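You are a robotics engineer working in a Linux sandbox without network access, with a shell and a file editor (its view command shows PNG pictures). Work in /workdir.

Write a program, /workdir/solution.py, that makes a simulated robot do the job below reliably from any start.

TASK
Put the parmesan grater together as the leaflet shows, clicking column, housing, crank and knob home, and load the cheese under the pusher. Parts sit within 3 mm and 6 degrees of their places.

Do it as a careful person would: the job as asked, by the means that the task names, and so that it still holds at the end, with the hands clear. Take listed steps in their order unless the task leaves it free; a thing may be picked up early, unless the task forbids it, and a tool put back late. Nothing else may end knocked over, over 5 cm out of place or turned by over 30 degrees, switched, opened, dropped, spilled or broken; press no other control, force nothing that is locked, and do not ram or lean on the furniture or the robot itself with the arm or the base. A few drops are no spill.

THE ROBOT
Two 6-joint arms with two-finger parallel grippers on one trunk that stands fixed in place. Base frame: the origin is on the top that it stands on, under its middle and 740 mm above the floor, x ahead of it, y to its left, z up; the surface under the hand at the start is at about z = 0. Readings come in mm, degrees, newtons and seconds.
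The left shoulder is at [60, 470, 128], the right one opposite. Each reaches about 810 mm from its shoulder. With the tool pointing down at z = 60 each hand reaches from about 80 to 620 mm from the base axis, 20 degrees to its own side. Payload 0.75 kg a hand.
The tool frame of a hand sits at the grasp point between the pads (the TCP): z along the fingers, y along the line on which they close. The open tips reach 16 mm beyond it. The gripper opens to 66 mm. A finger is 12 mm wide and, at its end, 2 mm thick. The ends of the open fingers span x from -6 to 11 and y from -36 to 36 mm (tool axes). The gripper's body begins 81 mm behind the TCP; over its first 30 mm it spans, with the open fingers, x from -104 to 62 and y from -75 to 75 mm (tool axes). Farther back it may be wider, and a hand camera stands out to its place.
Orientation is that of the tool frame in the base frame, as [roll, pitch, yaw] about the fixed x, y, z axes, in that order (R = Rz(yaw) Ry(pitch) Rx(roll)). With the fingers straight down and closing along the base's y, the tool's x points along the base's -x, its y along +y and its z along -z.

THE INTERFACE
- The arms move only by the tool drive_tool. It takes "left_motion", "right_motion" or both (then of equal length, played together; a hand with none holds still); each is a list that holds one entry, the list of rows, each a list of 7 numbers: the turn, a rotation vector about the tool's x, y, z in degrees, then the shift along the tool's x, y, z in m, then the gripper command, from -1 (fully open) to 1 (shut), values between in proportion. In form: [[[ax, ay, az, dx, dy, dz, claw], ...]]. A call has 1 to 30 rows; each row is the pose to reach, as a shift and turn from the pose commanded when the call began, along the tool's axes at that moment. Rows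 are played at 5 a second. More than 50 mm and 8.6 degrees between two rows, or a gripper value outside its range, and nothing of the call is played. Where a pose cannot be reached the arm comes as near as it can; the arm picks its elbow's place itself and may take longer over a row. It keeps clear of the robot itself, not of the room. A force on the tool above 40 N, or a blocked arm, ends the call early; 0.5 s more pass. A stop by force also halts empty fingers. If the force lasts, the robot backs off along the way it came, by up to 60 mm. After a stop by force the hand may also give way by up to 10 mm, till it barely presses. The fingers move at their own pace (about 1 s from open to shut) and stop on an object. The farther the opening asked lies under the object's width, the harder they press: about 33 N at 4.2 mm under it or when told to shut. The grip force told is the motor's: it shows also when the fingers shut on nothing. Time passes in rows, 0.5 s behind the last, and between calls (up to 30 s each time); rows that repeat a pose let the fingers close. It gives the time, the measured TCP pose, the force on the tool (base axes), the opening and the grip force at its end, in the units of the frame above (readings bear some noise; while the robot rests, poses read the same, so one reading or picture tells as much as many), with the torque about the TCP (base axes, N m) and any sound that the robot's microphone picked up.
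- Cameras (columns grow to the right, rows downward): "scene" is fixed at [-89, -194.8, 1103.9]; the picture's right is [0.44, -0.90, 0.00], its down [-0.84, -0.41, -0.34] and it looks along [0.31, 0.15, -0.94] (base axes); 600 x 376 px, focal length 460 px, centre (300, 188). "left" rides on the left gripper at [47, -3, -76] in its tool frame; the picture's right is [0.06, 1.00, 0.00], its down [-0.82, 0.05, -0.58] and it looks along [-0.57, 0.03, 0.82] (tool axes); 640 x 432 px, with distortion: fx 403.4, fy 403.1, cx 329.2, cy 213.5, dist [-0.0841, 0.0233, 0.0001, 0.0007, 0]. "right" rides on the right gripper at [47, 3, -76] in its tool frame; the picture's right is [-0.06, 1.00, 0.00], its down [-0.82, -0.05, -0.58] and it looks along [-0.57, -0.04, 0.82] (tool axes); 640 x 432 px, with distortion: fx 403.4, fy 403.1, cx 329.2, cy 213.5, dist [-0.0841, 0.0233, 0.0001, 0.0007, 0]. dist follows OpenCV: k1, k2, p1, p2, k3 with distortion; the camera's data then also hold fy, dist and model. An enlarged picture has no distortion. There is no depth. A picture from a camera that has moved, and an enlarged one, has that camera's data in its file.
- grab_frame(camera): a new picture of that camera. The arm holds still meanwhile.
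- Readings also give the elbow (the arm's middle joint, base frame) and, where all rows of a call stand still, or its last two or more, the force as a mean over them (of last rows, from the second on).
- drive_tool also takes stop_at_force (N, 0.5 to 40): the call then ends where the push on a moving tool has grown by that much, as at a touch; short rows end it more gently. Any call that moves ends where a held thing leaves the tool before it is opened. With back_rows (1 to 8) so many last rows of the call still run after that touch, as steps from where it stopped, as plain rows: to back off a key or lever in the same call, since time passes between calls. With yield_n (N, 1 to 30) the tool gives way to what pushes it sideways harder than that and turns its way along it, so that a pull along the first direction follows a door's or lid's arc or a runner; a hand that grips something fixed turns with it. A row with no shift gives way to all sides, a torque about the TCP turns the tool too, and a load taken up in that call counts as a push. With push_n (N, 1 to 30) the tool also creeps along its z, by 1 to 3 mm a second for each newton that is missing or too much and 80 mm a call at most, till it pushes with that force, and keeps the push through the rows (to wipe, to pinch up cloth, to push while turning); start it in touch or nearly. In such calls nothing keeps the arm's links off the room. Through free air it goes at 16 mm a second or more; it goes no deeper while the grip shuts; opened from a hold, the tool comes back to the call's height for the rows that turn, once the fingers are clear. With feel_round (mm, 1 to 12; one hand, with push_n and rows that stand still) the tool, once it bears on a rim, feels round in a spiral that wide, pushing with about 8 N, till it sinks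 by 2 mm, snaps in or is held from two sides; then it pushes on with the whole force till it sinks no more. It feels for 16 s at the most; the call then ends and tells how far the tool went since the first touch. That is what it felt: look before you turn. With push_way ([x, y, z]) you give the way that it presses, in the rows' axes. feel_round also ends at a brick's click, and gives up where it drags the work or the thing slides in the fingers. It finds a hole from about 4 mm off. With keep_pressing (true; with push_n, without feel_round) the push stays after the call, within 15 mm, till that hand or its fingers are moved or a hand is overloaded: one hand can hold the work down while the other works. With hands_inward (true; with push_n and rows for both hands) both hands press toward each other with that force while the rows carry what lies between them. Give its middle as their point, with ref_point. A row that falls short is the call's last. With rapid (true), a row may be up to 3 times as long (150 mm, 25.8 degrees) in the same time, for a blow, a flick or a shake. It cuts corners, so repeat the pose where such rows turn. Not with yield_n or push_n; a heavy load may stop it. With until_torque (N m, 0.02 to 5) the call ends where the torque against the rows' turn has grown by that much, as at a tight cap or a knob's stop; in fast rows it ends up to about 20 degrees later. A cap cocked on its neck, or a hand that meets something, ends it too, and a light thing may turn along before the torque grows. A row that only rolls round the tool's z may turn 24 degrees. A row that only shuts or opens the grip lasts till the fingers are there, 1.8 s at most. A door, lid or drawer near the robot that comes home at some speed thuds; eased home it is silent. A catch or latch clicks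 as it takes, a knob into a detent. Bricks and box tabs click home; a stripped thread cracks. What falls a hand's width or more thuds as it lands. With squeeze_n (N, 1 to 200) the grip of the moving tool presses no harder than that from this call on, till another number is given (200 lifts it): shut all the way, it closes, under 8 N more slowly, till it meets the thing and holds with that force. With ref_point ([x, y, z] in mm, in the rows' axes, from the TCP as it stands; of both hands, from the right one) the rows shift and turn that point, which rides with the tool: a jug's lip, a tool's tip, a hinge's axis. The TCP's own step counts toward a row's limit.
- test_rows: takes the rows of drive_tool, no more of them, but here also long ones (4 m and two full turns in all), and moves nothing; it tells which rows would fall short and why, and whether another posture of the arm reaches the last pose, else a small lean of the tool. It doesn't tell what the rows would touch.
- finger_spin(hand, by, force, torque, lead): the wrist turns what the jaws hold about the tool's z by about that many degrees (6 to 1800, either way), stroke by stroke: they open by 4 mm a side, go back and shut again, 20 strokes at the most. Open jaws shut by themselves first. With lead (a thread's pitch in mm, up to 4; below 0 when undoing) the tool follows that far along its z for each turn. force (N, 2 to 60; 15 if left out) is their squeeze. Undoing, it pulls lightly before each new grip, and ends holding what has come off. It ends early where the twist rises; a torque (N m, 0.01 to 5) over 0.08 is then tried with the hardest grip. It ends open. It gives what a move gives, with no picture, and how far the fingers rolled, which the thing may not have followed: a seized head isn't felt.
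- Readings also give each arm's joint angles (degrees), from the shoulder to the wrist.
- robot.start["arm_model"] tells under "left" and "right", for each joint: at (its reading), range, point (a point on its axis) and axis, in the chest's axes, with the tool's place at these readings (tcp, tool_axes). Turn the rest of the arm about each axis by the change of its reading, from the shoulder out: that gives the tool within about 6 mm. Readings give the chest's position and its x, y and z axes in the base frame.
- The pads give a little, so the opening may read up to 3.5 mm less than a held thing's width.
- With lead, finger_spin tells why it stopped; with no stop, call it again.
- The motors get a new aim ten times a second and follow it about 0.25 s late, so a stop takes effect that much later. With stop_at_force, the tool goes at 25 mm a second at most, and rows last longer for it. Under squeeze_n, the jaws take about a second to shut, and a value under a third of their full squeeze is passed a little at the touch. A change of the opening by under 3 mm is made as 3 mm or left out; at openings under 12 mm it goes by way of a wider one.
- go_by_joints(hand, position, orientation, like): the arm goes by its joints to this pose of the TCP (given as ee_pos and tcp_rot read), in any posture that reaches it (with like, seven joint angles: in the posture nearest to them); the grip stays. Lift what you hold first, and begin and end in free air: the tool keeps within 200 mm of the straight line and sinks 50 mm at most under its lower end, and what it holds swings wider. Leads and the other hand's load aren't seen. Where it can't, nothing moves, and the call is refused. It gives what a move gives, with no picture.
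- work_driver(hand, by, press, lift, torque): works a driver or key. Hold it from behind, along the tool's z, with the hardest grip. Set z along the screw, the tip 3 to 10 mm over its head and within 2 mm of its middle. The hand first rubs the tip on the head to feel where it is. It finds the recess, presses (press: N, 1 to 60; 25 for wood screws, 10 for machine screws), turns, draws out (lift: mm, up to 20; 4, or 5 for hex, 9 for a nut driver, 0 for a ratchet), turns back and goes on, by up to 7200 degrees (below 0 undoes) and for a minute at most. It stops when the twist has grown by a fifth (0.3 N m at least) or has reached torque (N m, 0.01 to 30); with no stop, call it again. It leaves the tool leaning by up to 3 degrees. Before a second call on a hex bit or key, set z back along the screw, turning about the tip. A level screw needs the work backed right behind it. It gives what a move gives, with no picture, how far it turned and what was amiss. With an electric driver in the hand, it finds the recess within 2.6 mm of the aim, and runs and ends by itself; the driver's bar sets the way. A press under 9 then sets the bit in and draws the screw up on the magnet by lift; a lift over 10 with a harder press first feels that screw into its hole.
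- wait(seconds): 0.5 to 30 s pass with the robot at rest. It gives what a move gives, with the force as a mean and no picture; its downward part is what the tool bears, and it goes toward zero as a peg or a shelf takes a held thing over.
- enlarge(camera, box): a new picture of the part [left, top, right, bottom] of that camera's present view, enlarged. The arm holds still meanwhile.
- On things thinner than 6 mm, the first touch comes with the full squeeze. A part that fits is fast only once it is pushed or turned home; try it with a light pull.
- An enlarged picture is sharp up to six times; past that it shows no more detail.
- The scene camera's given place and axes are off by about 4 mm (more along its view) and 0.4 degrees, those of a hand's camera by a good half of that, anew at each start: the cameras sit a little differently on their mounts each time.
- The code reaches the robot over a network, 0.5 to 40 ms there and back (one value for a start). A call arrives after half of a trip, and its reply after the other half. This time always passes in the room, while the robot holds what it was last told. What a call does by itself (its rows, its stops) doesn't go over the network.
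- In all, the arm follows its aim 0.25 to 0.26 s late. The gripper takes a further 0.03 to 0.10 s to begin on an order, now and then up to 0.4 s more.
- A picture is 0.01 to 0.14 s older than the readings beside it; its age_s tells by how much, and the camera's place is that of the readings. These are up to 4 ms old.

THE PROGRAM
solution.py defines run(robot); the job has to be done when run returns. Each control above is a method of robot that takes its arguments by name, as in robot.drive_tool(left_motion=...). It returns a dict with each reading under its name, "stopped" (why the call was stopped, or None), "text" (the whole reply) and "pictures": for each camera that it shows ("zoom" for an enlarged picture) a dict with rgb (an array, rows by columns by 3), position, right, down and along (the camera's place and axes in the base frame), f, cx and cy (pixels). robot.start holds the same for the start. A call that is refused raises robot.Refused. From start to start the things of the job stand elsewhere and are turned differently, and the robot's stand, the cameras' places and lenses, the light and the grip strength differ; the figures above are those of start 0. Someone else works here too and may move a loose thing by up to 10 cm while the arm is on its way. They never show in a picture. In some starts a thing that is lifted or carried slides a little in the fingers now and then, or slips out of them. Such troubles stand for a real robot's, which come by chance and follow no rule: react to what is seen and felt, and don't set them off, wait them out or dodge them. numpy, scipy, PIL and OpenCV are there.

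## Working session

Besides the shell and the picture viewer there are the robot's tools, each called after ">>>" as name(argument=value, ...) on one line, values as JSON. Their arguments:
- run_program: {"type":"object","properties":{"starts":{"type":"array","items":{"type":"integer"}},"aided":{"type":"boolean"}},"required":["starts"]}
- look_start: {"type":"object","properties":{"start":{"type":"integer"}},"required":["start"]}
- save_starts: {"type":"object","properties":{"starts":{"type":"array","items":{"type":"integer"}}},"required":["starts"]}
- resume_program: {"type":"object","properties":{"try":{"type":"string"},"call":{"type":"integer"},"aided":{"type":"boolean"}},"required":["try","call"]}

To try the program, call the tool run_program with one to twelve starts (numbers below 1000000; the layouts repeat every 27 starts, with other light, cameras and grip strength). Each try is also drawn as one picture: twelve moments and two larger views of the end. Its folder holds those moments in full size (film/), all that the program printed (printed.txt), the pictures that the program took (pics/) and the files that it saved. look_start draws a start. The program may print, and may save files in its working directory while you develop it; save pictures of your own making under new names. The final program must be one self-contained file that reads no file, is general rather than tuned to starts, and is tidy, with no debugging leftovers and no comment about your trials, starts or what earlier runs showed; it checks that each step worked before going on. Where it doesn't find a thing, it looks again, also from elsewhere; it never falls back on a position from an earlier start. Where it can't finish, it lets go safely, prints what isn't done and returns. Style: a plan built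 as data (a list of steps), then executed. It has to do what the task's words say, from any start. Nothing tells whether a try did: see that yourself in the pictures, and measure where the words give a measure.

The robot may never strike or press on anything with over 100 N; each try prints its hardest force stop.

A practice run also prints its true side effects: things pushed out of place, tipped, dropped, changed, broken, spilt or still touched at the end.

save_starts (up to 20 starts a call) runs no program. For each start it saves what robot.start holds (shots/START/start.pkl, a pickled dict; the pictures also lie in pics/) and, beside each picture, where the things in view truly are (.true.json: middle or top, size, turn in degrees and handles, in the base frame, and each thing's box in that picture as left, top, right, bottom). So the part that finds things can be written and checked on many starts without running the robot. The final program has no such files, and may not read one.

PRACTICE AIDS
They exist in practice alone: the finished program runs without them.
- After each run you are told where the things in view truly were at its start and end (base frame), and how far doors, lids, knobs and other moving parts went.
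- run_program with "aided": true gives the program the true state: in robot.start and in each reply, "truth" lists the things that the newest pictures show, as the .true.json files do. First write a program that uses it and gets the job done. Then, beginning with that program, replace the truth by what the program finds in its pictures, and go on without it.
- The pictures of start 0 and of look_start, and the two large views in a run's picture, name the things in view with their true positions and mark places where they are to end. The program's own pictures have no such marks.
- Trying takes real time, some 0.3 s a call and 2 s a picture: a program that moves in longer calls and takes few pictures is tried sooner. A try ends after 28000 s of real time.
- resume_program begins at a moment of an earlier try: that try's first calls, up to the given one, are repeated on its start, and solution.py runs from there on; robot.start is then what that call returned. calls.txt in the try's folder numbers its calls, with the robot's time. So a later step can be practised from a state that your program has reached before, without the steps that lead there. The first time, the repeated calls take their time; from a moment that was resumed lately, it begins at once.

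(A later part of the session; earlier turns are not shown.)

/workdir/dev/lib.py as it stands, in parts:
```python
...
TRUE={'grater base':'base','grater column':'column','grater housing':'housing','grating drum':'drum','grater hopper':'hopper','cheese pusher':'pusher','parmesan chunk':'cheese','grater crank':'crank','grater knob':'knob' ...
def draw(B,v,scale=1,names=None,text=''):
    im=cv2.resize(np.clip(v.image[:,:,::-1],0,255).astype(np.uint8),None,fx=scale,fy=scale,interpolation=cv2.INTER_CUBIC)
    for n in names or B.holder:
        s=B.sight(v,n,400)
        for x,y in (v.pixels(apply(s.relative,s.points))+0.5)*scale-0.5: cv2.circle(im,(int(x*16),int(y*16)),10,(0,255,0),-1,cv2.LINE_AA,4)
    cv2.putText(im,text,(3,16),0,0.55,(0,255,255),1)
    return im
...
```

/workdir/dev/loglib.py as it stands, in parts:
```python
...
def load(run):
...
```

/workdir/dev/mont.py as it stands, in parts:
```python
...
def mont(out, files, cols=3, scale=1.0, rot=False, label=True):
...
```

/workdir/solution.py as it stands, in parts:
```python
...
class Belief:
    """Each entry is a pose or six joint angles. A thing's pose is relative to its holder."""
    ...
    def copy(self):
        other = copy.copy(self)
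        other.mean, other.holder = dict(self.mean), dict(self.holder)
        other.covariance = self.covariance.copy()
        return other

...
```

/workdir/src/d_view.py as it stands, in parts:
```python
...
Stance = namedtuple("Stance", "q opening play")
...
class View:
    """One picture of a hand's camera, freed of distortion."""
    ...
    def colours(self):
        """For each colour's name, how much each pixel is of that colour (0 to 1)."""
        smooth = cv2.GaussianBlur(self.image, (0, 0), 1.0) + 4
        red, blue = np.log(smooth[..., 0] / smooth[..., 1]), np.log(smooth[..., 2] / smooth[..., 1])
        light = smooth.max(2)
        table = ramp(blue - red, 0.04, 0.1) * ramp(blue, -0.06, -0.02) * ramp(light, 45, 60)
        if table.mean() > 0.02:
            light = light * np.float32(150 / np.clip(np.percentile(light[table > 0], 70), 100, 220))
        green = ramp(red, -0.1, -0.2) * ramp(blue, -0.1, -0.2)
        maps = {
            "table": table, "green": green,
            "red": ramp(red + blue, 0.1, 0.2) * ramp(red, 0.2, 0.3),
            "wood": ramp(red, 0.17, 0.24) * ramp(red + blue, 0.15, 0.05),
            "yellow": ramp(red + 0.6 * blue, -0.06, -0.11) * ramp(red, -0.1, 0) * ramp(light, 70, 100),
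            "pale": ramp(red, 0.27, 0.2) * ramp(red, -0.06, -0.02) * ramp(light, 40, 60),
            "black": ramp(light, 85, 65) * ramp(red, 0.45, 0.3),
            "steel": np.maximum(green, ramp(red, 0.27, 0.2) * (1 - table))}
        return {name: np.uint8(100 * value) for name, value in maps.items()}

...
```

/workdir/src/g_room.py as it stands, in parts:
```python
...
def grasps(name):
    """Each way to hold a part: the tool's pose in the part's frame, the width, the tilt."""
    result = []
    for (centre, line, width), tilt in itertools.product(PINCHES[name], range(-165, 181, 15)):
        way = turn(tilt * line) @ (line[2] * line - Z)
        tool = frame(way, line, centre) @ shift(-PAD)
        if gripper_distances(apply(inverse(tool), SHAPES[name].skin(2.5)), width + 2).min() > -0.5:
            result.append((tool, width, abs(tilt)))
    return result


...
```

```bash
        stance = self.stances[hand]
        exact = postures(hand, camera_pose(picture) @ inverse(self.mounts[hand]), -8)
        q = next((q for q in exact if np.abs(q - stance.q).max() < 1), stance.q)
        return View(picture, hand, {**self.stances, hand: stance._replace(q=q)}, self.gains[hand],
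                    self.mounts[hand])

    def snap(self, hand, point=None, reach=0.0):
        """A new view; enlarged, if a point is given, to so many mm round it."""
        if point is None:
            picture = self.robot.grab_frame(camera=hand)["pictures"][hand]
        else:
            lens = self.lenses[hand]
            seen = apply(inverse(self.where(hand) @ self.belief.mean[hand, "mount"]), point)
            size = np.array(lens.free.shape[::-1])
            half = size * np.clip(reach * lens.f / max(seen[2], 1) / size[1], 0.12, 0.5)
            centre = np.clip(lens.pixels(seen), half, size - half)
            box = np.round(np.r_[centre - half, centre + half]).astype(int).tolist()
            picture = self.robot.enlarge(camera=hand, box=box)["pictures"]["zoom"]
        return self.view_of(picture, hand)

    def middle(self, name):
        return apply(self.where(name), SHAPES[name].middle)

    def track(self, view, name):
        seen, self.belief = tracked_in(self.belief, view, name)
        return seen

    def take_bearings(self, view):
        """Places a view by the large things that it shows."""
        known = [name for name in LANDMARKS[:3] if name in self.belief.holder]
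        for name in sorted(known, key=lambda name: -self.belief.sight(view, name, 100).share):
            self.track(view, name)

    def go_to_view(self, hand, targets, distances, elevations, worth):
        """Takes a camera to the best clear place from which it sees one of the targets."""
        room, now, options = self.room(hand), self.stances[hand].q, []
        mount = self.belief.mean[hand, "mount"]
        for _ in range(1500):
            target = targets[RANDOM.integers(len(targets))]
            toward = about_z(RANDOM.uniform(0, 360)) @ about_y(-RANDOM.uniform(*elevations)) @ X
            camera = frame(-toward, RANDOM.normal(size=3), target + RANDOM.uniform(*distances) * toward)
            camera = camera @ spin(5 * X)
            (q,), strain = room.strain([camera @ inverse(mount)])
            if strain < 2.5 and abs(q[3]) < 100:
                cost = 0.1 * strain + joint_travel(q, now) / 2500 - worth(camera, q)
                options.append((cost, q, camera[:3, 3], target))
        for _, q, eye, target in sorted(options, key=lambda option: option[0]):
            stances = {**self.stances, hand: self.stances[hand]._replace(q=q, opening=OPEN)}
            if (room.clearance(q, OPEN) > 28 and room.route(now, q, OPEN) and not
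                    self.belief.hidden(eye, target + 45 * unit([eye - target]), stances).any()):
                self.jaws[hand] = OPEN
                self.travel(hand, q)
                return
        raise Mishap(f"the {hand} camera finds no place to look from")

    def look(self, hand, targets, distances, elevations, worth):
        self.go_to_view(hand, targets, distances, elevations, worth)
        self.views.append(self.snap(hand))
        self.take_bearings(self.views[-1])
        return self.views[-1]

    def covered(self, hand, camera, points):
        rays = camera[:3, 3] - points
        cells = self.lenses[hand].cells(*apply(inverse(camera), points).T)
        return (self.openings[hand][cells] * ramp(np.linalg.norm(rays, axis=1), 600, 430)
                * ramp(unit(rays)[:, 2], 0.45, 0.7))

    def scan(self, hand, region, count):
        """Takes so many views of a region, each of what has been seen least."""
        spots = SPOTS[within(SPOTS, region)]
        for _ in range(count):
            need = 0.4 ** sum((self.covered(view.hand, self.belief.camera(view), spots)
                               for view in self.views if view.hand == hand), np.zeros(len(spots)))
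            targets = spots[RANDOM.choice(len(spots), 60, p=need / need.sum())]
            self.look(hand, targets, (300, 380), (55, 90),
                      lambda camera, q: self.covered(hand, camera, spots) @ need / need.sum())

    def calibrate(self, hand):
        """Learns an arm's errors by looking at the base from unlike postures."""
        seen = []
        for _ in range(7):
            view = self.look(hand, [self.middle("base")], (270, 350), (45, 85), lambda camera, q: min(
                [norm((q - earlier) / [60, 40, 50, 90, 70, 400]) for earlier in seen] + [1.0]))
            if self.belief.support(view, "base")[0] > 0.45:
                seen.append(view.stances[hand].q)
            if len(seen) == 3:
                return
        raise Mishap(f"the {hand} camera does not make out the base")

    def find(self, name, views, region, least=LIKELY):
        """Searches views for a thing and believes in it if the evidence suffices."""
        self.belief.drop(name)
        score, belief = found_in(self.belief, views, name, region,
                                 6000 if name in LANDMARKS else 30000)
        if score > least:
            self.belief = belief
        return score

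    def chart_clutter(self):
        """Marks what is neither bare table nor a known thing, as high as the views allow it to be."""
        grid = np.array(list(itertools.product(range(150, 700, 12), range(-640, 641, 12), (8, 30, 55))))
        seen, bare = np.zeros(len(grid)), np.zeros(len(grid), bool)
        for view in self.views:
            cells = view.cells(*apply(inverse(self.belief.camera(view)), grid).T)
            free = view.free.ravel()[cells] > 0
            free[free] = ~self.belief.hidden(self.belief.camera(view)[:3, 3], grid[free], view.stances)
            seen += free
            bare |= free & (cv2.blur(view.colours["table"], (5, 5)).ravel()[cells] > 60)
        for name in self.belief.holder:
            corners = SHAPES[name].corners
            box = np.column_stack([corners.min(0), corners.max(0)]).reshape(1, 6)
            bare |= box_distances(apply(inverse(self.where(name)), grid * [1, 1, 0] + 8 * Z), box) < 25
        solid = np.cumprod((~bare & (seen > 0)).reshape(-1, 3), 1).ravel() > 0
        self.clutter = grid[solid].astype(float)

    def survey(self, sides):
        """Finds the base, learns the arms by it, and finds the things expected on each side."""
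        self.calls = None
        centre = np.array([[200.0, -150.0], [420.0, 220.0]])
        self.travel("right", PARKED)
        for attempt in range(8):
            self.scan("left", centre + 20 * attempt * np.array([[-1], [1]]), 1)
            if self.find("base", self.views[-1:], TABLE) > LIKELY:
                break
        else:
            raise Mishap("the base is not to be seen")
        for hand in SIDE:
            self.calibrate(hand)
            self.scan(hand, PATCHES[hand], 6 if hand == "left" else 9)
            self.travel(hand, PARKED)
        for hand, names in sides.items():
            for name in names:
                self.find(name, [view for view in self.views if view.hand == hand or name in LANDMARKS],
                          TABLE if name == "leaflet" else np.clip(PATCHES[hand] + [[-40], [40]], *TABLE))
        self.chart_clutter()
        self.views = []

    def inspect(self, hand, name):
        """Looks at a loose part closely from several sides; tells whether it is there."""
        point, self.views, ways = self.middle(name), [], []
        for count in range(1, 5):
            view = self.look(hand, [point], (200, 260), (40, 75), lambda camera, q: min(
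                [angle_between(camera[:3, 3] - point, way) / 50 for way in ways] + [1.0]))
            ways.append(self.belief.camera(view)[:3, 3] - point)
            if count > 1:
                score = self.find(name, self.views, around(point, 60))
                if score > SURE or (count > 2 and score < 0.3):
                    break
        self.views = []
        return name in self.belief.holder

    def locate(self, name, hand):
        """Makes sure of a loose part's pose, searching ever wider if it is not where it was."""
        last = self.middle(name) if name in self.belief.holder else None
        searches = [(hand, np.clip(PATCHES[hand] + [[-60], [60]], *TABLE), 7)
                    for hand in (hand, OTHER[hand], hand)]
        if last is not None:
            if self.inspect(self.free_hand(last, hand), name):
                return
            searches.insert(0, (self.free_hand(last, hand), around(last, 150), 4))
        for looker, region, count in searches:
            if not self.held(looker):
                self.scan(looker, region, count)
                if (self.find(name, self.views, region) > LIKELY
                        and self.inspect(self.free_hand(self.middle(name), hand), name)):
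                    return
        raise Mishap(f"the {name} is not to be found")

    def free_hand(self, point, preferred):
        """The empty hand that is best placed to look at a point."""
        return min(SIDE, key=lambda hand: norm(point - shoulder(hand)) - 150 * (hand == preferred)
                   + 1000 * bool(self.held(hand)))
EOF
sed -i 's/^OPEN = 66.0/OPEN = 66.0\nPARKED = np.array([35.0, -18.0, 90.0, 0.0, 100.0, 0.0])/' src/h_arms.py; sed -i '/self.calls = None/d' src/i_looks.py
cat > dev/trace.py <<'EOF'

# ---- development trace (not part of the solution)
import pickle as _pk, time as _tm, sys as _sy, traceback as _tb
np.set_printoptions(precision=2,suppress=True,linewidth=200,legacy='1.25')
_T={'cell':None,'n':0,'pics':0,'log':[],'truth':{},'f':None}
_TRUE={'grater base':'base','grater column':'column','grater housing':'housing','grating drum':'drum','grater hopper':'hopper','cheese pusher':'pusher','parmesan chunk':'cheese','grater crank':'crank','grater knob':'knob','cheese bowl':'bowl','wide parts board':'wide board','small parts board':'small board','leaflet':'leaflet'}
def LOG(*a):
    if _T['f'] is None: _T['f']=open('trace.txt','w')
    c=_T['cell']; print('%d p%d %.0fs'%(_T['n'],_T['pics']-1,c.reading['time'] if c else 0),*[round(float(x),2) if isinstance(x,(float,np.floating)) else x for x in a],file=_T['f'],flush=True)
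def _snapb(b): return (dict(b.mean),dict(b.holder),b.covariance.copy())
def _stack(): return '>'.join(f.name for f in _tb.extract_stack()[:-1] if f.filename.endswith('solution.py') and f.name[0] not in '_<' and f.name!='run')
class _Robot:
    def __init__(s,r): s.r=r; s.start=r.start; s.Refused=r.Refused
    def __getattr__(s,name):
        def _call(**kw):
            e=dict(name=name,kw=kw,stack=_stack(),cpu=_tm.process_time())
            try: r=getattr(s.r,name)(**kw)
            except s.Refused as x: LOG('REFUSED',name,x); raise
            _T['n']+=1; e.update(n=_T['n'],r={k:v for k,v in r.items() if k!='pictures'},pics={c:{k:v for k,v in p.items() if k!='rgb'} for c,p in r['pictures'].items()})
            _T['pics']+=len(r['pictures']); _T['log'].append(e)
            for t in r.get('truth',[]): _T['truth'][_TRUE.get(t['name'])]=t
            extra=[l for l in r['text'].split('\n') if not l.startswith(('time','left','right','chest'))]
            if extra and 'time' in r: LOG('TEXT',' | '.join(extra)[:300])
            return r
        return _call
def _wrap(cls,name,after):
    f=getattr(cls,name)
    def _w(s,*a,**k):
        _T['cell']=s; r=f(s,*a,**k); after(s,r,*a,**k); return r
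    setattr(cls,name,_w)
def _err(s,n):
    t=_T['truth']
    if n in t and 'base' in t and n in s.belief.holder and 'base' in s.belief.holder: return s.middle(n)-t[n]['centre']-(n!='base')*(s.middle('base')-t['base']['centre'])
    return ''
def _a_snap(s,v,*a,**k):
    v.entry=_T['log'][-1]; v.no=_T['pics']-1; v.entry.update(stances={h:tuple(x) for h,x in v.stances.items()},before=_snapb(s.belief)); v.entry['after']=v.entry['before']
def _a_track(s,r,v,n):
    v.entry['after']=_snapb(s.belief)
    if r is False or (n not in LANDMARKS[1:] and r): LOG('track p%d'%v.no,v.hand,n,r,np.array([*s.belief.support(v,n),s.belief.tint(v,n)]),_err(s,n),'play',s.belief.mean[v.stances[v.hand].play])
def _a_find(s,r,n,views,*a,**k):
    b=_snapb(s.belief)
    for v in views: v.entry['after']=b
    LOG('find',n,r,[v.no for v in views],*((s.middle(n).round(),'up',s.where(n)[2,:3],_err(s,n)) if n in s.belief.holder else ()))
_wrap(Eyes,'snap',_a_snap); _wrap(Eyes,'track',_a_track); _wrap(Eyes,'find',_a_find)
_wrap(Arms,'settle',lambda s,r,h,g,tip,*a,**k:LOG('settle',h,s.miss(h,g,tip),'trim',s.trim[h]))
_run=run
def run(robot):
    try: _run(_Robot(robot))
    finally:
        c=_T['cell']; LOG('cpu',_tm.process_time())
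        _pk.dump(_T['log'],open('log.pkl','wb')); _pk.dump(dict(gains=c.gains,mounts=c.mounts,clutter=c.clutter,belief=_snapb(c.belief),stances={h:tuple(x) for h,x in c.stances.items()}),open('cell.pkl','wb'))
EOF
cat > /tmp/main.py <<'EOF'
def run(robot):
    c=Eyes(robot)
    c.survey({"left":["small board","bowl","drum","cheese"],"right":["wide board","leaflet","housing","hopper","column","pusher","crank","knob"]})
    for n in ("bowl","drum","cheese"): c.locate(n,"left")
    c.travel("left",PARKED)
    for n in ("column","housing","crank","knob","hopper","pusher"): c.locate(n,"right")
EOF
cat src/*.py /tmp/main.py dev/trace.py > solution.py
cat > dev/mock.py <<'EOF'
from lib import *
class Mock:
    class Refused(Exception): pass
    def __init__(s,st):
        s.start=pickle.load(open(f'/workdir/shots/{st}/start.pkl','rb')); s.q={h:np.delete(s.start['arm_model'][h]['at'],2) for h in SIDE}; s.t=0; s.op={h:66 for h in SIDE}
        s.M={h:inverse(tool_pose(h,s.q[h]))@camera_pose(s.start['pictures'][h]) for h in SIDE}
    def reply(s):
        r=dict(time=s.t,text='',stopped=None,pictures={})
        for h in SIDE:
            q=s.q[h]+sag(h,s.q[h]); T=tool_pose(h,q)
            r.update({h+'_ee_pos':T[:3,3].round(1),h+'_tcp_rot':Rotation.from_matrix(T[:3,:3]).as_euler('xyz',True).round(1),h+'_joint angles':np.insert(q,2,0).round(1),h+'_opening':s.op[h],h+'_mean force':[0,0,0],h+'_ft_force':[0,0,0]})
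        return r
    def go_by_joints(s,hand,like,**k): s.q[hand]=np.delete(like,2); return s.reply()
    def drive_tool(s,**k):
        for h in SIDE:
            if h+'_motion' in k:
                T0=T=tool_pose(h,s.q[h]); rows=k[h+'_motion'][0]; assert len(rows)<=30
                for r in rows:
                    N=T0@pose(turn(r[:3]),1000*np.array(r[3:6])); d,a=gap(T,N); assert d<50 and a<8.6; T=N
                    s.q[h]=min(postures(h,T,0),key=lambda q:abs(q-s.q[h]).sum())
        s.t+=len(rows)*.2+.6; return s.reply()
    def grab_frame(s,camera):
        p=dict(s.start['pictures'][camera]); T=tool_pose(camera,s.q[camera]+sag(camera,s.q[camera]))@s.M[camera]
        p.update(right=T[:3,0],down=T[:3,1],along=T[:3,2],position=T[:3,3]); return dict(pictures={camera:p},text='')
if __name__=='__main__':
    m=Mock(0); c=Eyes(m); t=time.time(); c.travel('right',PARKED); print(m.t,time.time()-t)
    c.scan('left',PATCHES['left'],6); print(m.t,time.time()-t); c.travel('left',PARKED)
    c.scan('right',PATCHES['right'],9); print(m.t,time.time()-t)
    for v in c.views: print(v.stances[v.hand].q.round(),c.belief.camera(v)[:3,3].round())
    n=sum(c.covered(v.hand,c.belief.camera(v),SPOTS) for v in c.views).reshape(25,-1)
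    for r in n[::-2]: print(''.join('%d'%min(9,round(x)) for x in r[::-1]))
    c.chart_clutter(); print(time.time()-t,{n:len(grasps(n)) for n in PINCHES})
EOF
python dev/mock.py; (python dev/s1.py 1 3 4 5 7 13 > /tmp/a &  python dev/s1.py 14 15 16 18 19 23 > /tmp/b; wait); cat /tmp/a /tmp/b | tr '|' '\n' | grep -E 'base|d[2-9][0-9]|d[0-9]{3}|d-1' | tr '\n' '|'
```

```text
2.0 0.02413201332092285
20.6 1.8296432495117188
47.4 4.3252527713775635
[ 46.  11.  74.  15.  94. 114.] [309. 102. 330.]
[ 74.   6.  81.   6. 105.  75.] [100. 111. 323.]
[  58.  -36.  115.  -41.   95. -102.] [249. 385. 402.]
[ 57. -49. 130. -49.  95. -93.] [220. 449. 373.]
[  71.   -2.   88.  -40.   90. -101.] [287. 170. 388.]
[ 60.  -9. 101. -38.  84. -49.] [294. 272. 346.]
[ 41.  -5.  89.  -4. 104. -37.] [ 290. -313.  344.]
[ 44.   1.  82. -22. 106. -84.] [ 359. -305.  368.]
[  52.    8.   76.  -39.   83. -119.] [ 416. -190.  386.]
[  79.    1.   81.  -33.   91. -132.] [233. -93. 388.]
[ 58.  15.  71. -48.  95. -61.] [ 372. -192.  369.]
[  36.   -1.   84.  -31.  104. -121.] [ 406. -340.  373.]
[  56.   16.   62.  -13.   88. -109.] [ 384. -119.  354.]
[ 58.  20.  63. -51. 103. -75.] [ 381. -178.  384.]
[  71.   25.   51.  -31.  114. -106.] [304. -76. 358.]
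0000000000000011100000000111011112222110000000000
0000000000000111110001112222223333333311000000000
0000111111111222111001112233333334443322211111000
0011111122223222223322344442223334446541121111000
1111122112334432334445555443333333356744221000000
1222333333334444433333444556556543334522222210000
2222233433243334444443344457887777643432322111111
1112223333443433344445543456666655665443332111111
0011123333343544333455533245554455655443332111000
0001122222211233344432433334543345443222122210000
0000122332223332344332133322443334442222222210000
0000111122212212222222223222344344312222111100000
0000001000000000000000000002234332210111111100000
4.596139907836914 {'bowl': 7, 'column': 96, 'housing': 62, 'drum': 18, 'crank': 96, 'knob': 24, 'hopper': 24, 'cheese': 24, 'pusher': 24}
1 base 0.60 1s+..+.++..+|3 base 0.59 0s++++.++...|wide  0.63 d396 1s|crank 0.49 d475 0s|4 base 0.60 0s++++.++...|5 base 0.60 0s+..+.++..+|7 base 0.53 0s+..+.++..+|small 0.11 d320 1s|chees 0.28 d20 0s|13 base 0.59 0s+..+.++..+|14 base 0.52 0s++++.++...|wide  0.55 d399 2s|15 base 0.57 0s++++.++...|leafl 0.51 d20 0s|16 base 0.63 0s+..+.++..+|18 base 0.64 0s+..+.++..+|19 base 0.62 0s++++.++...|leafl 0.36 d39 1s|crank 0.48 d242 0s|23 base 0.63 0s++++.++...|leafl 0.15 d130 1s|
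```

```bash
cd /workdir && sed -i 's/"wood": ramp(red, 0.17, 0.24) \* ramp(red + blue, 0.15, 0.05),/"wood": ramp(red, 0.17, 0.24) * ramp(red + blue, 0.15, 0.05) * ramp(light, 105, 135),/' src/d_view.py && sed -i 's/width + 2).min() > -0.5/width + 4).min() > -0.5/' src/g_room.py && cat src/*.py /tmp/main.py dev/trace.py > solution.py && cat >> dev/lib.py <<'EOF'
def mkbelief(s):
    B=Belief({}); B.mean,B.holder,B.covariance=dict(s[0]),dict(s[1]),s[2].copy(); return B
class Run:
    def __init__(s,run):
        s.dir=run if os.path.isdir(run) else sorted(glob.glob(f'/workdir/runs/{run}'))[-1]
        s.log=pickle.load(open(s.dir+'/log.pkl','rb')); s.cell=pickle.load(open(s.dir+'/cell.pkl','rb'))
        s.P=[l for l in s.log if l['pics']]
        F=sorted(glob.glob(s.dir+'/pics/*.png'),key=lambda f:int(os.path.basename(f).split('_')[0])); s.F=F[len(F)-len(s.P):]
        s.truth={}
        for l in s.log:
            for t in l['r'].get('truth',[]): s.truth.setdefault(TRUE.get(t['name']),t)
    def view(s,i):
        l=s.P[i]; (c,p),=l['pics'].items(); assert s.F[i].endswith(c+'.png'); h=l['kw']['camera']
        return View(dict(p,rgb=cv2.imread(s.F[i])[:,:,::-1]),h,{k:Stance(*x) for k,x in l['stances'].items()},s.cell['gains'][h],s.cell['mounts'][h])
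    def belief(s,i,when='after'): return mkbelief(s.P[i][when])
    def draw(s,i,scale=1,names=None,when='after'): return draw(s.belief(i,when),s.view(i),scale,names,'%s p%d'%(s.dir.split('/')[-1],i))
EOF
sed -i 's/for n in names or B.holder:/for n in (B.holder if names is None else names):/' dev/lib.py
cat > dev/show.py <<'EOF'
from lib import *
# show.py cols scale run:pics,... (suffix r = raw, b = belief before)
ims=[]
for a in sys.argv[3:]:
    r,ps=a.split(':'); R=Run(r if '_' in r else '*_start'+r)
    for p in ps.split(','): ims.append(R.draw(int(p.rstrip('rb')),float(sys.argv[2]),[] if p[-1]=='r' else None,'before' if p[-1]=='b' else 'after'))
mont('/workdir/pics/m.png',ims,int(sys.argv[1]))
EOF
```

```text
(no output)
```

>>> run_program(starts=[3,7,14,18,23,26], aided=true)

```text
start 3: the program did not end by itself; ended at 95 s after 50 calls; force stops 0; side effects: none; picture: runs/011_start3/film.png
truly, at the start (base frame, mm): grater base middle [325.0, 74.0, 19.0], turned -93.0 degrees; cheese bowl middle [347.0, 338.0, 35.0], turned -89.0 degrees; grating drum middle [218.0, 333.0, 46.0], turned -69.0 degrees; grater hopper middle [417.0, -288.0, 28.0], turned -101.0 degrees; parmesan chunk middle [207.0, 468.0, 16.0], turned -163.0 degrees; cheese pusher middle [201.0, -108.0, 45.0], turned 13.0 degrees; grater column middle [102.0, -302.0, 15.0], turned -43.0 degrees; grater housing middle [386.0, -108.0, 71.0], turned -41.0 degrees; grater crank middle [228.0, -227.0, 26.0], turned -90.0 degrees; grater knob middle [304.0, -97.0, 29.0], turned 171.0 degrees; wide parts board middle [320.0, -190.0, 12.0], turned -90.0 degrees; small parts board middle [310.0, 340.0, 13.0], turned -88.0 degrees; leaflet middle [609.0, 35.0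, 133.0], turned -88.0 degrees
truly, at the end (base frame, mm): grater base middle [325.0, 74.0, 19.0], turned -93.0 degrees; cheese bowl middle [347.0, 338.0, 35.0], turned -89.0 degrees; grating drum middle [218.0, 333.0, 46.0], turned -69.0 degrees; grater hopper middle [417.0, -288.0, 28.0], turned -101.0 degrees; parmesan chunk middle [207.0, 468.0, 16.0], turned -163.0 degrees; cheese pusher middle [201.0, -108.0, 45.0], turned 13.0 degrees; grater column middle [102.0, -302.0, 15.0], turned -43.0 degrees; grater housing middle [386.0, -108.0, 71.0], turned -41.0 degrees; grater crank middle [228.0, -227.0, 26.0], turned -90.0 degrees; grater knob middle [304.0, -97.0, 29.0], turned 171.0 degrees; small parts board middle [310.0, 340.0, 13.0], turned -88.0 degrees; orange t-shirt middle [282.0, 636.0, 32.0], its own corners (two of the hem, then the upper outer ends) [[361.0, 640.0, 1.0], [289.0, 632.0, 1.0], [233.0, 734.0, 1.0], [337.0, 559.0, 1.0]], the middle of its top edge [198.0, 659.0, 5.0], 20% lying open; wide parts board middle [320.0, -190.0, 12.0], turned -90.0 degrees; roasting pan middle [550.0, 475.0, 12.0], turned -90.0 degrees; red napkin middle [297.0, -518.0, 20.0], its own corners [[263.0, -462.0, 1.0], [216.0, -531.0, 3.0], [271.0, -599.0, 16.0], [409.0, -434.0, 24.0]], 24% lying open

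start 7: the program ran to its end; ended at 189 s after 90 calls; force stops 0; side effects: none; picture: runs/011_start7/film.png
truly, at the start (base frame, mm): grater base middle [272.0, -38.0, 19.0], turned -86.0 degrees; cheese bowl middle [306.0, 229.0, 35.0], turned -100.0 degrees; grating drum middle [148.0, 278.0, 46.0], turned -83.0 degrees; grater hopper middle [397.0, -391.0, 28.0], turned -136.0 degrees; parmesan chunk middle [324.0, 322.0, 28.0], turned 1.0 degrees; cheese pusher middle [281.0, -301.0, 45.0], turned -174.0 degrees; grater column middle [129.0, -321.0, 41.0], turned 3.0 degrees; grater housing middle [486.0, -92.0, 34.0], turned 124.0 degrees; grater crank middle [234.0, -383.0, 26.0], turned -138.0 degrees; grater knob middle [454.0, -310.0, 29.0], turned 96.0 degrees; small parts board middle [240.0, 266.0, 13.0], turned -100.0 degrees; wide parts board middle [320.0, -290.0, 12.0], turned -91.0 degrees; leaflet middle [614.0, -17.0, 133.0], turned -89.0 degrees; roasting pan middle [550.0, 375.0, 12.0], turned -90.0 degrees
truly, at the end (base frame, mm): grater base middle [272.0, -38.0, 19.0], turned -86.0 degrees; cheese bowl middle [306.0, 229.0, 35.0], turned -100.0 degrees; grating drum middle [148.0, 278.0, 46.0], turned -83.0 degrees; grater hopper middle [397.0, -391.0, 28.0], turned -136.0 degrees; parmesan chunk middle [324.0, 322.0, 28.0], turned 1.0 degrees; cheese pusher middle [281.0, -301.0, 45.0], turned -174.0 degrees; grater column middle [129.0, -321.0, 41.0], turned 3.0 degrees; grater housing middle [486.0, -92.0, 34.0], turned 124.0 degrees; grater crank middle [234.0, -383.0, 26.0], turned -138.0 degrees; grater knob middle [454.0, -310.0, 29.0], turned 96.0 degrees; wide parts board middle [320.0,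 -290.0, 12.0], turned -91.0 degrees; red napkin middle [297.0, -618.0, 20.0], its own corners [[263.0, -562.0, 1.0], [216.0, -631.0, 3.0], [271.0, -699.0, 16.0], [409.0, -534.0, 24.0]], 24% lying open; small parts board middle [240.0, 266.0, 13.0], turned -100.0 degrees; orange t-shirt middle [282.0, 536.0, 32.0], its own corners (two of the hem, then the upper outer ends) [[361.0, 540.0, 1.0], [289.0, 532.0, 1.0], [233.0, 634.0, 1.0], [337.0, 459.0, 1.0]], the middle of its top edge [198.0, 559.0, 5.0], 20% lying open; table caddy middle [547.0, -613.0, 13.0], turned -90.0 degrees; leaflet middle [614.0, -17.0, 133.0], turned -89.0 degrees

start 14: the program crashed; ended at 69 s after 44 calls; force stops 0; side effects: none; picture: runs/011_start14/film.png
truly, at the start (base frame, mm): grater base middle [278.0, 128.0, 19.0], turned -106.0 degrees; cheese bowl middle [395.0, 483.0, 35.0], turned -13.0 degrees; grating drum middle [214.0, 397.0, 46.0], turned -73.0 degrees; grater hopper middle [423.0, -266.0, 25.0], turned -127.0 degrees; parmesan chunk middle [316.0, 344.0, 28.0], turned -16.0 degrees; cheese pusher middle [343.0, -180.0, 45.0], turned 180.0 degrees; grater column middle [179.0, -116.0, 53.0], turned 143.0 degrees; grater housing middle [420.0, -63.0, 71.0], turned 144.0 degrees; grater crank middle [145.0, -198.0, 20.0], turned 34.0 degrees; grater knob middle [333.0, -251.0, 29.0], turned -115.0 degrees; red napkin middle [297.0, -468.0, 20.0], its own corners [[263.0, -412.0, 1.0], [216.0, -481.0, 3.0], [271.0, -549.0, 16.0], [409.0, -384.0, 24.0]], 24% lying open; small parts board middle [306.0, 396.0, 13.0], turned -93.0 degrees; roasting pan middle [550.0, 525.0, 12.0], turned -90.0 degrees; orange t-shirt middle [282.0, 686.0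, 32.0], its own corners (two of the hem, then the upper outer ends) [[361.0, 690.0, 1.0], [289.0, 682.0, 1.0], [233.0, 784.0, 1.0], [337.0, 609.0, 1.0]], the middle of its top edge [198.0, 709.0, 5.0], 20% lying open; table caddy middle [547.0, -463.0, 13.0], turned -90.0 degrees
truly, at the end (base frame, mm): grater base middle [278.0, 128.0, 19.0], turned -106.0 degrees; cheese bowl middle [395.0, 483.0, 35.0], turned -13.0 degrees; grating drum middle [214.0, 397.0, 46.0], turned -73.0 degrees; grater hopper middle [423.0, -266.0, 25.0], turned -127.0 degrees; parmesan chunk middle [316.0, 344.0, 28.0], turned -16.0 degrees; cheese pusher middle [343.0, -180.0, 45.0], turned 180.0 degrees; grater column middle [179.0, -116.0, 53.0], turned 143.0 degrees; grater housing middle [420.0, -63.0, 71.0], turned 144.0 degrees; grater crank middle [145.0, -198.0, 20.0], turned 34.0 degrees; grater knob middle [333.0, -251.0, 29.0], turned -115.0 degrees; wide parts board middle [312.0, -147.0, 12.0], turned -87.0 degrees; small parts board middle [306.0, 396.0, 13.0], turned -93.0 degrees; red napkin middle [297.0, -468.0, 20.0], its own corners [[263.0, -412.0, 1.0], [216.0, -481.0, 3.0], [271.0, -549.0, 16.0], [409.0, -384.0, 24.0]], 24% lying open; leaflet middle [597.0, 110.0, 133.0], turned -95.0 degrees
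Traceback (most recent call last):
  File "solution.py", line 1578, in run
    try: _run(_Robot(robot))
         ~~~~^^^^^^^^^^^^^^^
  File "solution.py", line 1527, in run
    c.survey({"left":["small board","bowl","drum","cheese"],"right":["wide board","leaflet","housing","hopper","column","pusher","crank","knob"]})
    ~~~~~~~~^^^^^^^^^^^^^^^^^^^^^^^^^^^^^^^^^^^^^^^^^^^^^^^^^^^^^^^^^^^^^^^^^^^^^^^^^^^^^^^^^^^^^^^^^^^^^^^^^^^^^^^^^^^^^^^^^^^^^^^^^^^^^^^^^^^^^^
  File "solution.py", line 1481, in survey
    self.scan(hand, PATCHES[hand], 6 if hand == "left" else 9)
    ~~~~~~~~~^^^^^^^^^^^^^^^^^^^^^^^^^^^^^^^^^^^^^^^^^^^^^^^^^
  File "solution.py", line 1428, in scan
    self.look(hand, targets, (300, 380), (55, 90),
    ~~~~~~~~~^^^^^^^^^^^^^^^^^^^^^^^^^^^^^^^^^^^^^
  File "solution.py", line 1410, in look
    self.go_to_view(hand, targets, distances, elevations, worth)
    ~~~~~~~~~~~~~~~^^^^^^^^^^^^^^^^^^^^^^^^^^^^^^^^^^^^^^^^^^^^^
  File "solution.py", line 1405, in go_to_view
    self.travel(hand, q)
    ~~~~~~~~~~~^^^^^^^^^
  File "solution.py", line 1276, in travel
    self.follow(hand, path, 32 if self.held(hand) else 45)
    ~~~~~~~~~~~^^^^^^^^^^^^^^^^^^^^^^^^^^^^^^^^^^^^^^^^^^^
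  File "solution.py", line 1269, in follow
    return self.drive({hand: commands})
           ~~~~~~~~~~^^^^^^^^^^^^^^^^^^
  File "solution.py", line 1251, in drive
    raise Mishap(f"a move was stopped: {self.reading['stopped']}")
<run_path>.Mishap: a move was stopped: stopped in row 9 (right hand): the arm was blocked (upper arm on something outside); the commanded pose is now the measured one

start 18: the program ran to its end; ended at 172 s after 87 calls; force stops 0; side effects: none; picture: runs/011_start18/film.png
truly, at the start (base frame, mm): grater base middle [321.0, -24.0, 19.0], turned -100.0 degrees; cheese bowl middle [406.0, 245.0, 35.0], turned 5.0 degrees; grating drum middle [228.0, 226.0, 46.0], turned -68.0 degrees; grater hopper middle [371.0, -395.0, 28.0], turned -64.0 degrees; parmesan chunk middle [240.0, 367.0, 16.0], turned -102.0 degrees; cheese pusher middle [311.0, -244.0, 45.0], turned -154.0 degrees; grater column middle [149.0, -220.0, 41.0], turned -127.0 degrees; grater housing middle [582.0, -267.0, 29.0], turned 102.0 degrees; grater crank middle [148.0, -304.0, 20.0], turned 22.0 degrees; grater knob middle [448.0, -397.0, 29.0], turned -28.0 degrees; small parts board middle [320.0, 230.0, 13.0], turned -90.0 degrees; wide parts board middle [320.0, -290.0, 12.0], turned -90.0 degrees; leaflet middle [597.0, -26.0, 133.0], turned -86.0 degrees; roasting pan middle [550.0, 375.0, 12.0], turned -90.0 degrees
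truly, at the end (base frame, mm): grater base middle [321.0, -24.0, 19.0], turned -100.0 degrees; cheese bowl middle [406.0, 245.0, 35.0], turned 5.0 degrees; grating drum middle [228.0, 226.0, 46.0], turned -68.0 degrees; grater hopper middle [371.0, -395.0, 28.0], turned -64.0 degrees; parmesan chunk middle [240.0, 367.0, 16.0], turned -102.0 degrees; cheese pusher middle [311.0, -244.0, 45.0], turned -154.0 degrees; grater column middle [149.0, -220.0, 41.0], turned -127.0 degrees; grater housing middle [582.0, -267.0, 29.0], turned 102.0 degrees; grater crank middle [148.0, -304.0, 20.0], turned 22.0 degrees; grater knob middle [448.0, -397.0, 29.0], turned -28.0 degrees; wide parts board middle [320.0, -290.0, 12.0], turned -90.0 degrees; leaflet middle [597.0, -26.0, 133.0], turned -86.0 degrees; small parts board middle [320.0, 230.0, 13.0], turned -90.0 degrees; orange t-shirt middle [282.0, 536.0, 32.0], its own corners (two of the hem, then the upper outer ends) [[361.0, 540.0, 1.0], [289.0, 532.0, 1.0], [233.0, 634.0, 1.0], [337.0, 459.0, 1.0]], the middle of its top edge [198.0, 559.0, 5.0], 20% lying open; roasting pan middle [550.0, 375.0, 12.0], turned -90.0 degrees; red napkin middle [298.0, -618.0, 20.0], its own corners [[263.0, -562.0, 1.0], [216.0, -631.0, 3.0], [271.0, -699.0, 16.0], [410.0, -534.0, 24.0]], 24% lying open

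start 23: the program ran to its end; ended at 188 s after 90 calls; force stops 0; side effects: none; picture: runs/011_start23/film.png
truly, at the start (base frame, mm): grater base middle [279.0, 82.0, 19.0], turned -94.0 degrees; cheese bowl middle [362.0, 345.0, 35.0], turned 69.0 degrees; grating drum middle [228.0, 326.0, 46.0], turned -74.0 degrees; grater hopper middle [458.0, -304.0, 22.0], turned -45.0 degrees; parmesan chunk middle [198.0, 423.0, 28.0], turned 129.0 degrees; cheese pusher middle [379.0, -101.0, 45.0], turned 73.0 degrees; grater column middle [213.0, -250.0, 53.0], turned -27.0 degrees; grater housing middle [510.0, -99.0, 55.0], turned 93.0 degrees; grater crank middle [136.0, -241.0, 14.0], turned -142.0 degrees; grater knob middle [344.0, -248.0, 29.0], turned -15.0 degrees; small parts board middle [320.0, 330.0, 13.0], turned -90.0 degrees; red napkin middle [297.0, -518.0, 20.0], its own corners [[263.0, -462.0, 1.0], [216.0, -531.0, 3.0], [271.0, -599.0, 16.0], [409.0, -434.0, 24.0]], 24% lying open; roasting pan middle [550.0, 475.0, 12.0], turned -90.0 degrees; orange t-shirt middle [282.0, 636.0, 32.0], its own corners (two of the hem, then the upper outer ends) [[361.0, 640.0, 1.0], [289.0, 632.0, 1.0], [233.0, 734.0, 1.0], [337.0, 559.0, 1.0]], the middle of its top edge [198.0, 659.0, 5.0], 20% lying open; table caddy middle [547.0, -513.0, 13.0], turned -90.0 degrees; wide parts board middle [320.0, -190.0, 12.0], turned -90.0 degrees
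truly, at the end (base frame, mm): grater base middle [279.0, 82.0, 19.0], turned -94.0 degrees; cheese bowl middle [362.0, 345.0, 35.0], turned 69.0 degrees; grating drum middle [228.0, 326.0, 46.0], turned -74.0 degrees; grater hopper middle [458.0, -304.0, 22.0], turned -45.0 degrees; parmesan chunk middle [198.0, 423.0, 28.0], turned 129.0 degrees; cheese pusher middle [379.0, -101.0, 45.0], turned 73.0 degrees; grater housing middle [510.0, -99.0, 55.0], turned 93.0 degrees; grater crank middle [136.0, -241.0, 14.0], turned -142.0 degrees; grater knob middle [344.0, -248.0, 29.0], turned -15.0 degrees; wide parts board middle [320.0, -190.0, 12.0], turned -90.0 degrees; leaflet middle [616.0, 77.0, 133.0], turned -88.0 degrees; small parts board middle [320.0, 330.0, 13.0], turned -90.0 degrees; orange t-shirt middle [282.0, 636.0, 32.0], its own corners (two of the hem, then the upper outer ends) [[361.0, 640.0, 1.0], [289.0, 632.0, 1.0], [233.0, 734.0, 1.0], [337.0, 559.0, 1.0]], the middle of its top edge [198.0, 659.0, 5.0], 20% lying open; roasting pan middle [550.0, 475.0, 12.0], turned -90.0 degrees

start 26: the program ran to its end; ended at 177 s after 87 calls; force stops 0; side effects: none; picture: runs/011_start26/film.png
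truly, at the start (base frame, mm): grater base middle [314.0, -46.0, 19.0], turned -91.0 degrees; cheese bowl middle [450.0, 141.0, 35.0], turned 93.0 degrees; grating drum middle [228.0, 226.0, 46.0], turned -58.0 degrees; grater hopper middle [452.0, -363.0, 28.0], turned -143.0 degrees; parmesan chunk middle [403.0, 285.0, 28.0], turned 169.0 degrees; cheese pusher middle [484.0, -199.0, 27.0], turned -180.0 degrees; grater column middle [143.0, -337.0, 41.0], turned 108.0 degrees; grater housing middle [395.0, -248.0, 71.0], turned -90.0 degrees; grater crank middle [201.0, -261.0, 26.0], turned -148.0 degrees; grater knob middle [276.0, -338.0, 29.0], turned 54.0 degrees; wide parts board middle [320.0, -290.0, 12.0], turned -90.0 degrees; small parts board middle [320.0, 230.0, 13.0], turned -90.0 degrees; leaflet middle [610.0, -25.0, 133.0], turned -90.0 degrees; roasting pan middle [550.0, 375.0, 12.0], turned -90.0 degrees
truly, at the end (base frame, mm): grater base middle [314.0, -46.0, 19.0], turned -91.0 degrees; cheese bowl middle [450.0, 141.0, 35.0], turned 93.0 degrees; grating drum middle [228.0, 226.0, 46.0], turned -58.0 degrees; grater hopper middle [452.0, -363.0, 28.0], turned -143.0 degrees; parmesan chunk middle [403.0, 285.0, 28.0], turned 169.0 degrees; cheese pusher middle [484.0, -199.0, 27.0], turned -180.0 degrees; grater column middle [143.0, -337.0, 41.0], turned 108.0 degrees; grater housing middle [395.0, -248.0, 71.0], turned -90.0 degrees; grater crank middle [201.0, -261.0, 26.0], turned -148.0 degrees; grater knob middle [276.0, -338.0, 29.0], turned 54.0 degrees; leaflet middle [610.0, -25.0, 133.0], turned -90.0 degrees; wide parts board middle [320.0, -290.0, 12.0], turned -90.0 degrees; small parts board middle [320.0, 230.0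, 13.0], turned -90.0 degrees; orange t-shirt middle [282.0, 536.0, 32.0], its own corners (two of the hem, then the upper outer ends) [[361.0, 540.0, 1.0], [289.0, 532.0, 1.0], [233.0, 634.0, 1.0], [337.0, 459.0, 1.0]], the middle of its top edge [198.0, 559.0, 5.0], 20% lying open; roasting pan middle [550.0, 375.0, 12.0], turned -90.0 degrees
```

```bash
cd /workdir; for d in runs/011*; do echo $d; grep -E 'find|False|TEXT|REF|cpu' $d/trace.txt | sed -E 's/\[[0-9, ]*\] //; s/play.*//; s/ +/ /g' | cut -d' ' -f2,4- | cut -c1-110| head -40; done | head -90
```

```text
runs/011_start14
p0 find base 0.61 [282. 138. 20.] up [ 0. -0. 1.] [3.81 9.63 0.6 ]
p18 TEXT the right upper arm leant on something, up to 32 N | hardest press of base, trunk or arm so far: 32 N
p18 cpu 7.57
runs/011_start18
p0 find base 0.63 [322. -15. 20.] up [-0. -0. 1.] [0.59 8.91 0.6 ]
p21 find small board 0.82 [331. 229. 6.] up [-0. 0. 1.] [ 1.2 0.62 -7.53]
p21 find bowl 0.64 [418. 243. 36.] up [0. 0.01 1. ] [1.87 0.06 0.28]
p21 find drum 0.62 [240. 226. 46.] up [ 0.76 -0.65 -0. ] [ 1.33 1.53 -0.18]
p21 find cheese 0.71 [252. 367. 15.] up [ 1. -0. 0.01] [ 1.89 1.56 -1.89]
p21 find wide board 0.73 [ 328. -293. 12.] up [-0. -0. 1.] [-2.04 -0.96 -0.98]
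p21 find leaflet 0.73 [608. -22. 133.] up [ 0. -0. 1.] [-0.35 2.93 -0.86]
p21 find housing 0.47 [ 593. -270. 28.] up [ 0.05 0.99 -0.11] [-0.23 -3.84 -1.04]
p21 find hopper 0.7 [ 380. -396. 28.] up [ 0. -0. 1.] [-2.39 -1.94 -0.63]
p21 find column 0.78 [ 158. -219. 25.] up [-0. -0.02 -1. ] [ -2.55 0.07 -16.21]
p21 find pusher 0.75 [ 321. -244. 44.] up [0. 0. 1.] [-1.44 -1.33 -1.16]
p21 find crank 0.58 [ 157. -304. 20.] up [ 0.14 -0.06 0.99] [-2.98 -0.89 -0.76]
p21 find knob 0.69 [ 458. -399. 28.] up [ 0. -0. 1.] [-1.82 -2.6 -1.31]
p23 find bowl 0.7 [420. 246. 36.] up [ 0. -0. 1.] [1.58 0.45 0.53]
p25 find drum 0.63 [242. 228. 47.] up [ 0.93 -0.37 0.01] [2.11 1.39 0.77]
p27 find cheese 0.75 [254. 369. 15.] up [-0.01 0.01 -1. ] [ 2.35 1.54 -1.01]
p29 find column 0.71 [ 158. -220. 40.] up [ 0.01 -0. 1. ] [-3.17 -0.07 -1.57]
p31 find housing 0.64 [ 593. -270. 30.] up [ 0.05 0.99 -0.12] [-0.89 -3.49 0.55]
p33 find crank 0.62 [ 158. -304. 20.] up [ 0.14 -0.07 0.99] [-2.67 -0.56 -0.68]
p35 find knob 0.69 [ 458. -399. 29.] up [-0. 0.01 1. ] [-1.72 -2.33 -0.06]
p37 find hopper 0.74 [ 380. -398. 26.] up [-0.01 -0.01 1. ] [-2.77 -3.81 -2.89]
p39 find pusher 0.74 [ 321. -244. 44.] up [-0.01 0.01 1. ] [-1.82 -0.65 -0.94]
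p39 cpu 44.86
runs/011_start23
p0 find base 0.57 [282. 86. 20.] up [-0. -0. 1.] [3.37 4.09 0.6 ]
p21 find small board 0.67 [320. 330. 6.] up [-0. 0. 1.] [ 3.95 0.99 -7.62]
p21 find bowl 0.61 [361. 344. 36.] up [-0.03 0.01 1. ] [ 4.02 -0.46 0.4 ]
p21 find drum 0.55 [227. 327. 48.] up [-0.9 0.43 0.02] [3.75 1.57 1.02]
p21 find cheese 0.72 [199. 425. 28.] up [ 1. -0.01 0. ] [ 5.3 3.01 -0.66]
p21 find wide board 0.68 [ 313. -193. 12.] up [0. 0. 1.] [-3.33 -1.11 -1.12]
p21 find leaflet 0.41 [0, 1, 2, 3, 4, 5, 6, 7, 8, 9, 10, 11, 12, 13, 14, 15, 16, 17, 18, 19, 20, 21]
p21 find housing 0.65 [ 504. -105. 56.] up [-0. -0.72 0.7 ] [-2.19 -4. 0.29]
p21 find hopper 0.72 [ 450. -308. 23.] up [-0. 0.25 0.97] [-4.47 -2.41 0.24]
p21 find column 0.63 [ 204. -252. 53.] up [ 0. -0.01 1. ] [-4.72 0.16 -0.18]
p21 find pusher 0.77 [ 373. -104. 45.] up [-0.01 0.01 1. ] [-2.07 -1.46 -0.79]
p21 find crank 0.59 [ 127. -242. 13.] up [-0. 0.01 1. ] [-4.81 0.97 -1.72]
p21 find knob 0.75 [ 336. -251. 29.] up [-0. 0.01 1. ] [-4.12 -1.3 -0.44]
p23 find bowl 0.68 [364. 342. 36.] up [0.01 0. 1. ] [ 5.14 -0.56 0.26]
p25 find drum 0.57 [229. 326. 47.] up [-0.58 0.81 0.04] [4.58 1.77 0.36]
p27 find cheese 0.73 [200. 425. 27.] up [ 0.02 0. -1. ] [ 5.48 4.34 -2.07]
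p29 find column 0.64 [ 205. -251. 54.] up [-0. 0. 1.] [-4.77 1.2 0.65]
p31 find housing 0.71 [ 504. -106. 56.] up [ 0. -0.72 0.7 ] [-2.16 -4.4 0.26]
p32 track p32 right wide board False [0.46 0.27 0.52] [-3.79 -1.3 -1.15] 
p33 find crank 0.57 [ 127. -239. 14.] up [ 0. -0.01 1. ] [-6.58 4.26 -0.79]
p35 find knob 0.67 [ 337. -251. 29.] up [-0.01 -0. 1. ] [-4.29 -1.65 -0.36]
p37 find hopper 0.7 [ 450. -308. 23.] up [0.25 0. 0.97] [-4.86 -1.91 -0.09]
p39 find pusher 0.71 [ 374. -105. 45.] up [-0.01 0. 1. ] [-2.22 -1.93 -0.42]
p39 cpu 43.4
runs/011_start26
p0 find base 0.64 [308. -43. 20.] up [0. 0. 1.] [-6.28 3.4 0.6 ]
p21 find small board 0.79 [319. 230. 6.] up [0. 0. 1.] [-0.62 0.94 -7.51]
p21 find bowl 0.67 [449. 139. 36.] up [ 0.01 -0.01 1. ] [0.21 0.56 0.56]
p21 find drum 0.62 [227. 225. 47.] up [0.91 0.41 0. ] [0.15 1.47 0.12]
p21 find cheese 0.74 [403. 284. 27.] up [ 1. -0.04 -0.02] [ 0.9 0.98 -1.31]
p21 find wide board 0.66 [ 318. -293. 12.] up [-0. -0. 1.] [-0.99 -0.7 -0.96]
p21 find leaflet 0.54 [608. -28. 133.] up [0. 0. 1.] [-0.51 -0.33 -0.99]
p21 find housing 0.78 [ 393. -252. 71.] up [-0. 0. 1.] [-0.88 -0.9 -0.35]
p21 find hopper 0.71 [ 450. -367. 26.] up [-0. 0. 1.] [-0.66 -1.43 -2.92]
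p21 find column 0.7 [ 139. -340. 26.] up [ 0.01 -0.02 -1. ] [ -2.36 -0.38 -15.83]
p21 find pusher 0.63 [ 483. -203. 28.] up [ 0.89 -0. 0.45] [ 0.68 -1.37 0.53]
p21 find crank 0.63 [ 198. -265. 26.] up [0.01 0.01 1. ] [-1.19 -0.61 -0.71]
p21 find knob 0.71 [ 273. -342. 28.] up [ 0.01 -0. 1. ] [-1.43 -0.99 -1.43]
p23 find bowl 0.66 [450. 137. 35.] up [-0.01 0. 1. ] [ 1.6 -0.8 -0.77]
p25 find drum 0.67 [228. 225. 47.] up [-0.6 -0.8 0.02] [1.15 2. 0.58]
p27 find cheese 0.68 [403. 282. 27.] up [-0. -0.02 1. ] [ 1.48 0.48 -1.51]
p29 track p29 right wide board False [0.49 0.22 0.11] [-1.45 -0.78 -0.96] 
p29 find column 0.72 [ 140. -340. 42.] up [-0. 0. 1.] [-1.88 0.04 0.39]
p31 find housing 0.73 [ 393. -252. 71.] up [-0. 0. 1.] [-0.76 -0.83 0.05]
p33 track p33 right wide board False [0.36 0.42 0.44] [-1.34 -0.79 -0.97] 
p33 find crank 0.61 [ 199. -264. 27.] up [-0.01 -0. 1. ] [-0.51 -0.11 0.44]
p35 find knob 0.7 [ 273. -342. 27.] up [ 0.01 -0.01 1. ] [-1.94 -1.2 -1.94]
p37 find hopper 0.73 [ 450. -368. 26.] up [-0. -0. 1.] [-0.2 -1.77 -2.64]
p39 find pusher 0.74 [ 481. -202. 25.] up [0.01 0.92 0.4 ] [-1.67 -0.24 -2.15]
p39 cpu 43.68
runs/011_start3
p0 find base 0.61 [323. 77. 20.] up [ 0. -0. 1.] [-2.4 2.91 0.6 ]
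p21 find small board 0.67 [308. 342. 6.] up [0. 0. 1.] [-1.08 0.45 -7.48]
p21 find bowl 0.67 [345. 340. 36.] up [-0.01 0. 1. ] [-0.98 0.85 0.89]
p21 find drum 0.59 [216. 335. 47.] up [ 0.06 1. -0.01] [-1.27 1.28 0.63]
p21 find cheese 0.69 [204. 470. 15.] up [ 1. -0. -0.01] [-2.28 1.28 -1.78]
p21 find wide board 0.64 [ 320. -189. 12.] up [ 0. -0. 1.] [ 0.75 -0.34 -0.98]
p21 find leaflet 0.56 [608. 33. 132.] up [-0. 0. 1.] [-0.32 -2.03 -1.02]
p21 find housing 0.71 [ 387. -108. 69.] up [-0. -0.01 1. ] [ 1.49 -0.25 -2.61]
p21 find hopper 0.73 [ 417. -289. 25.] up [-0.01 0. 1. ] [ 0.98 -1.77 -3.89]
p21 find column 0.69 [ 99. -302. 14.] up [-1. 0. 0.04] [-2.42 -0.93 -1.46]
```

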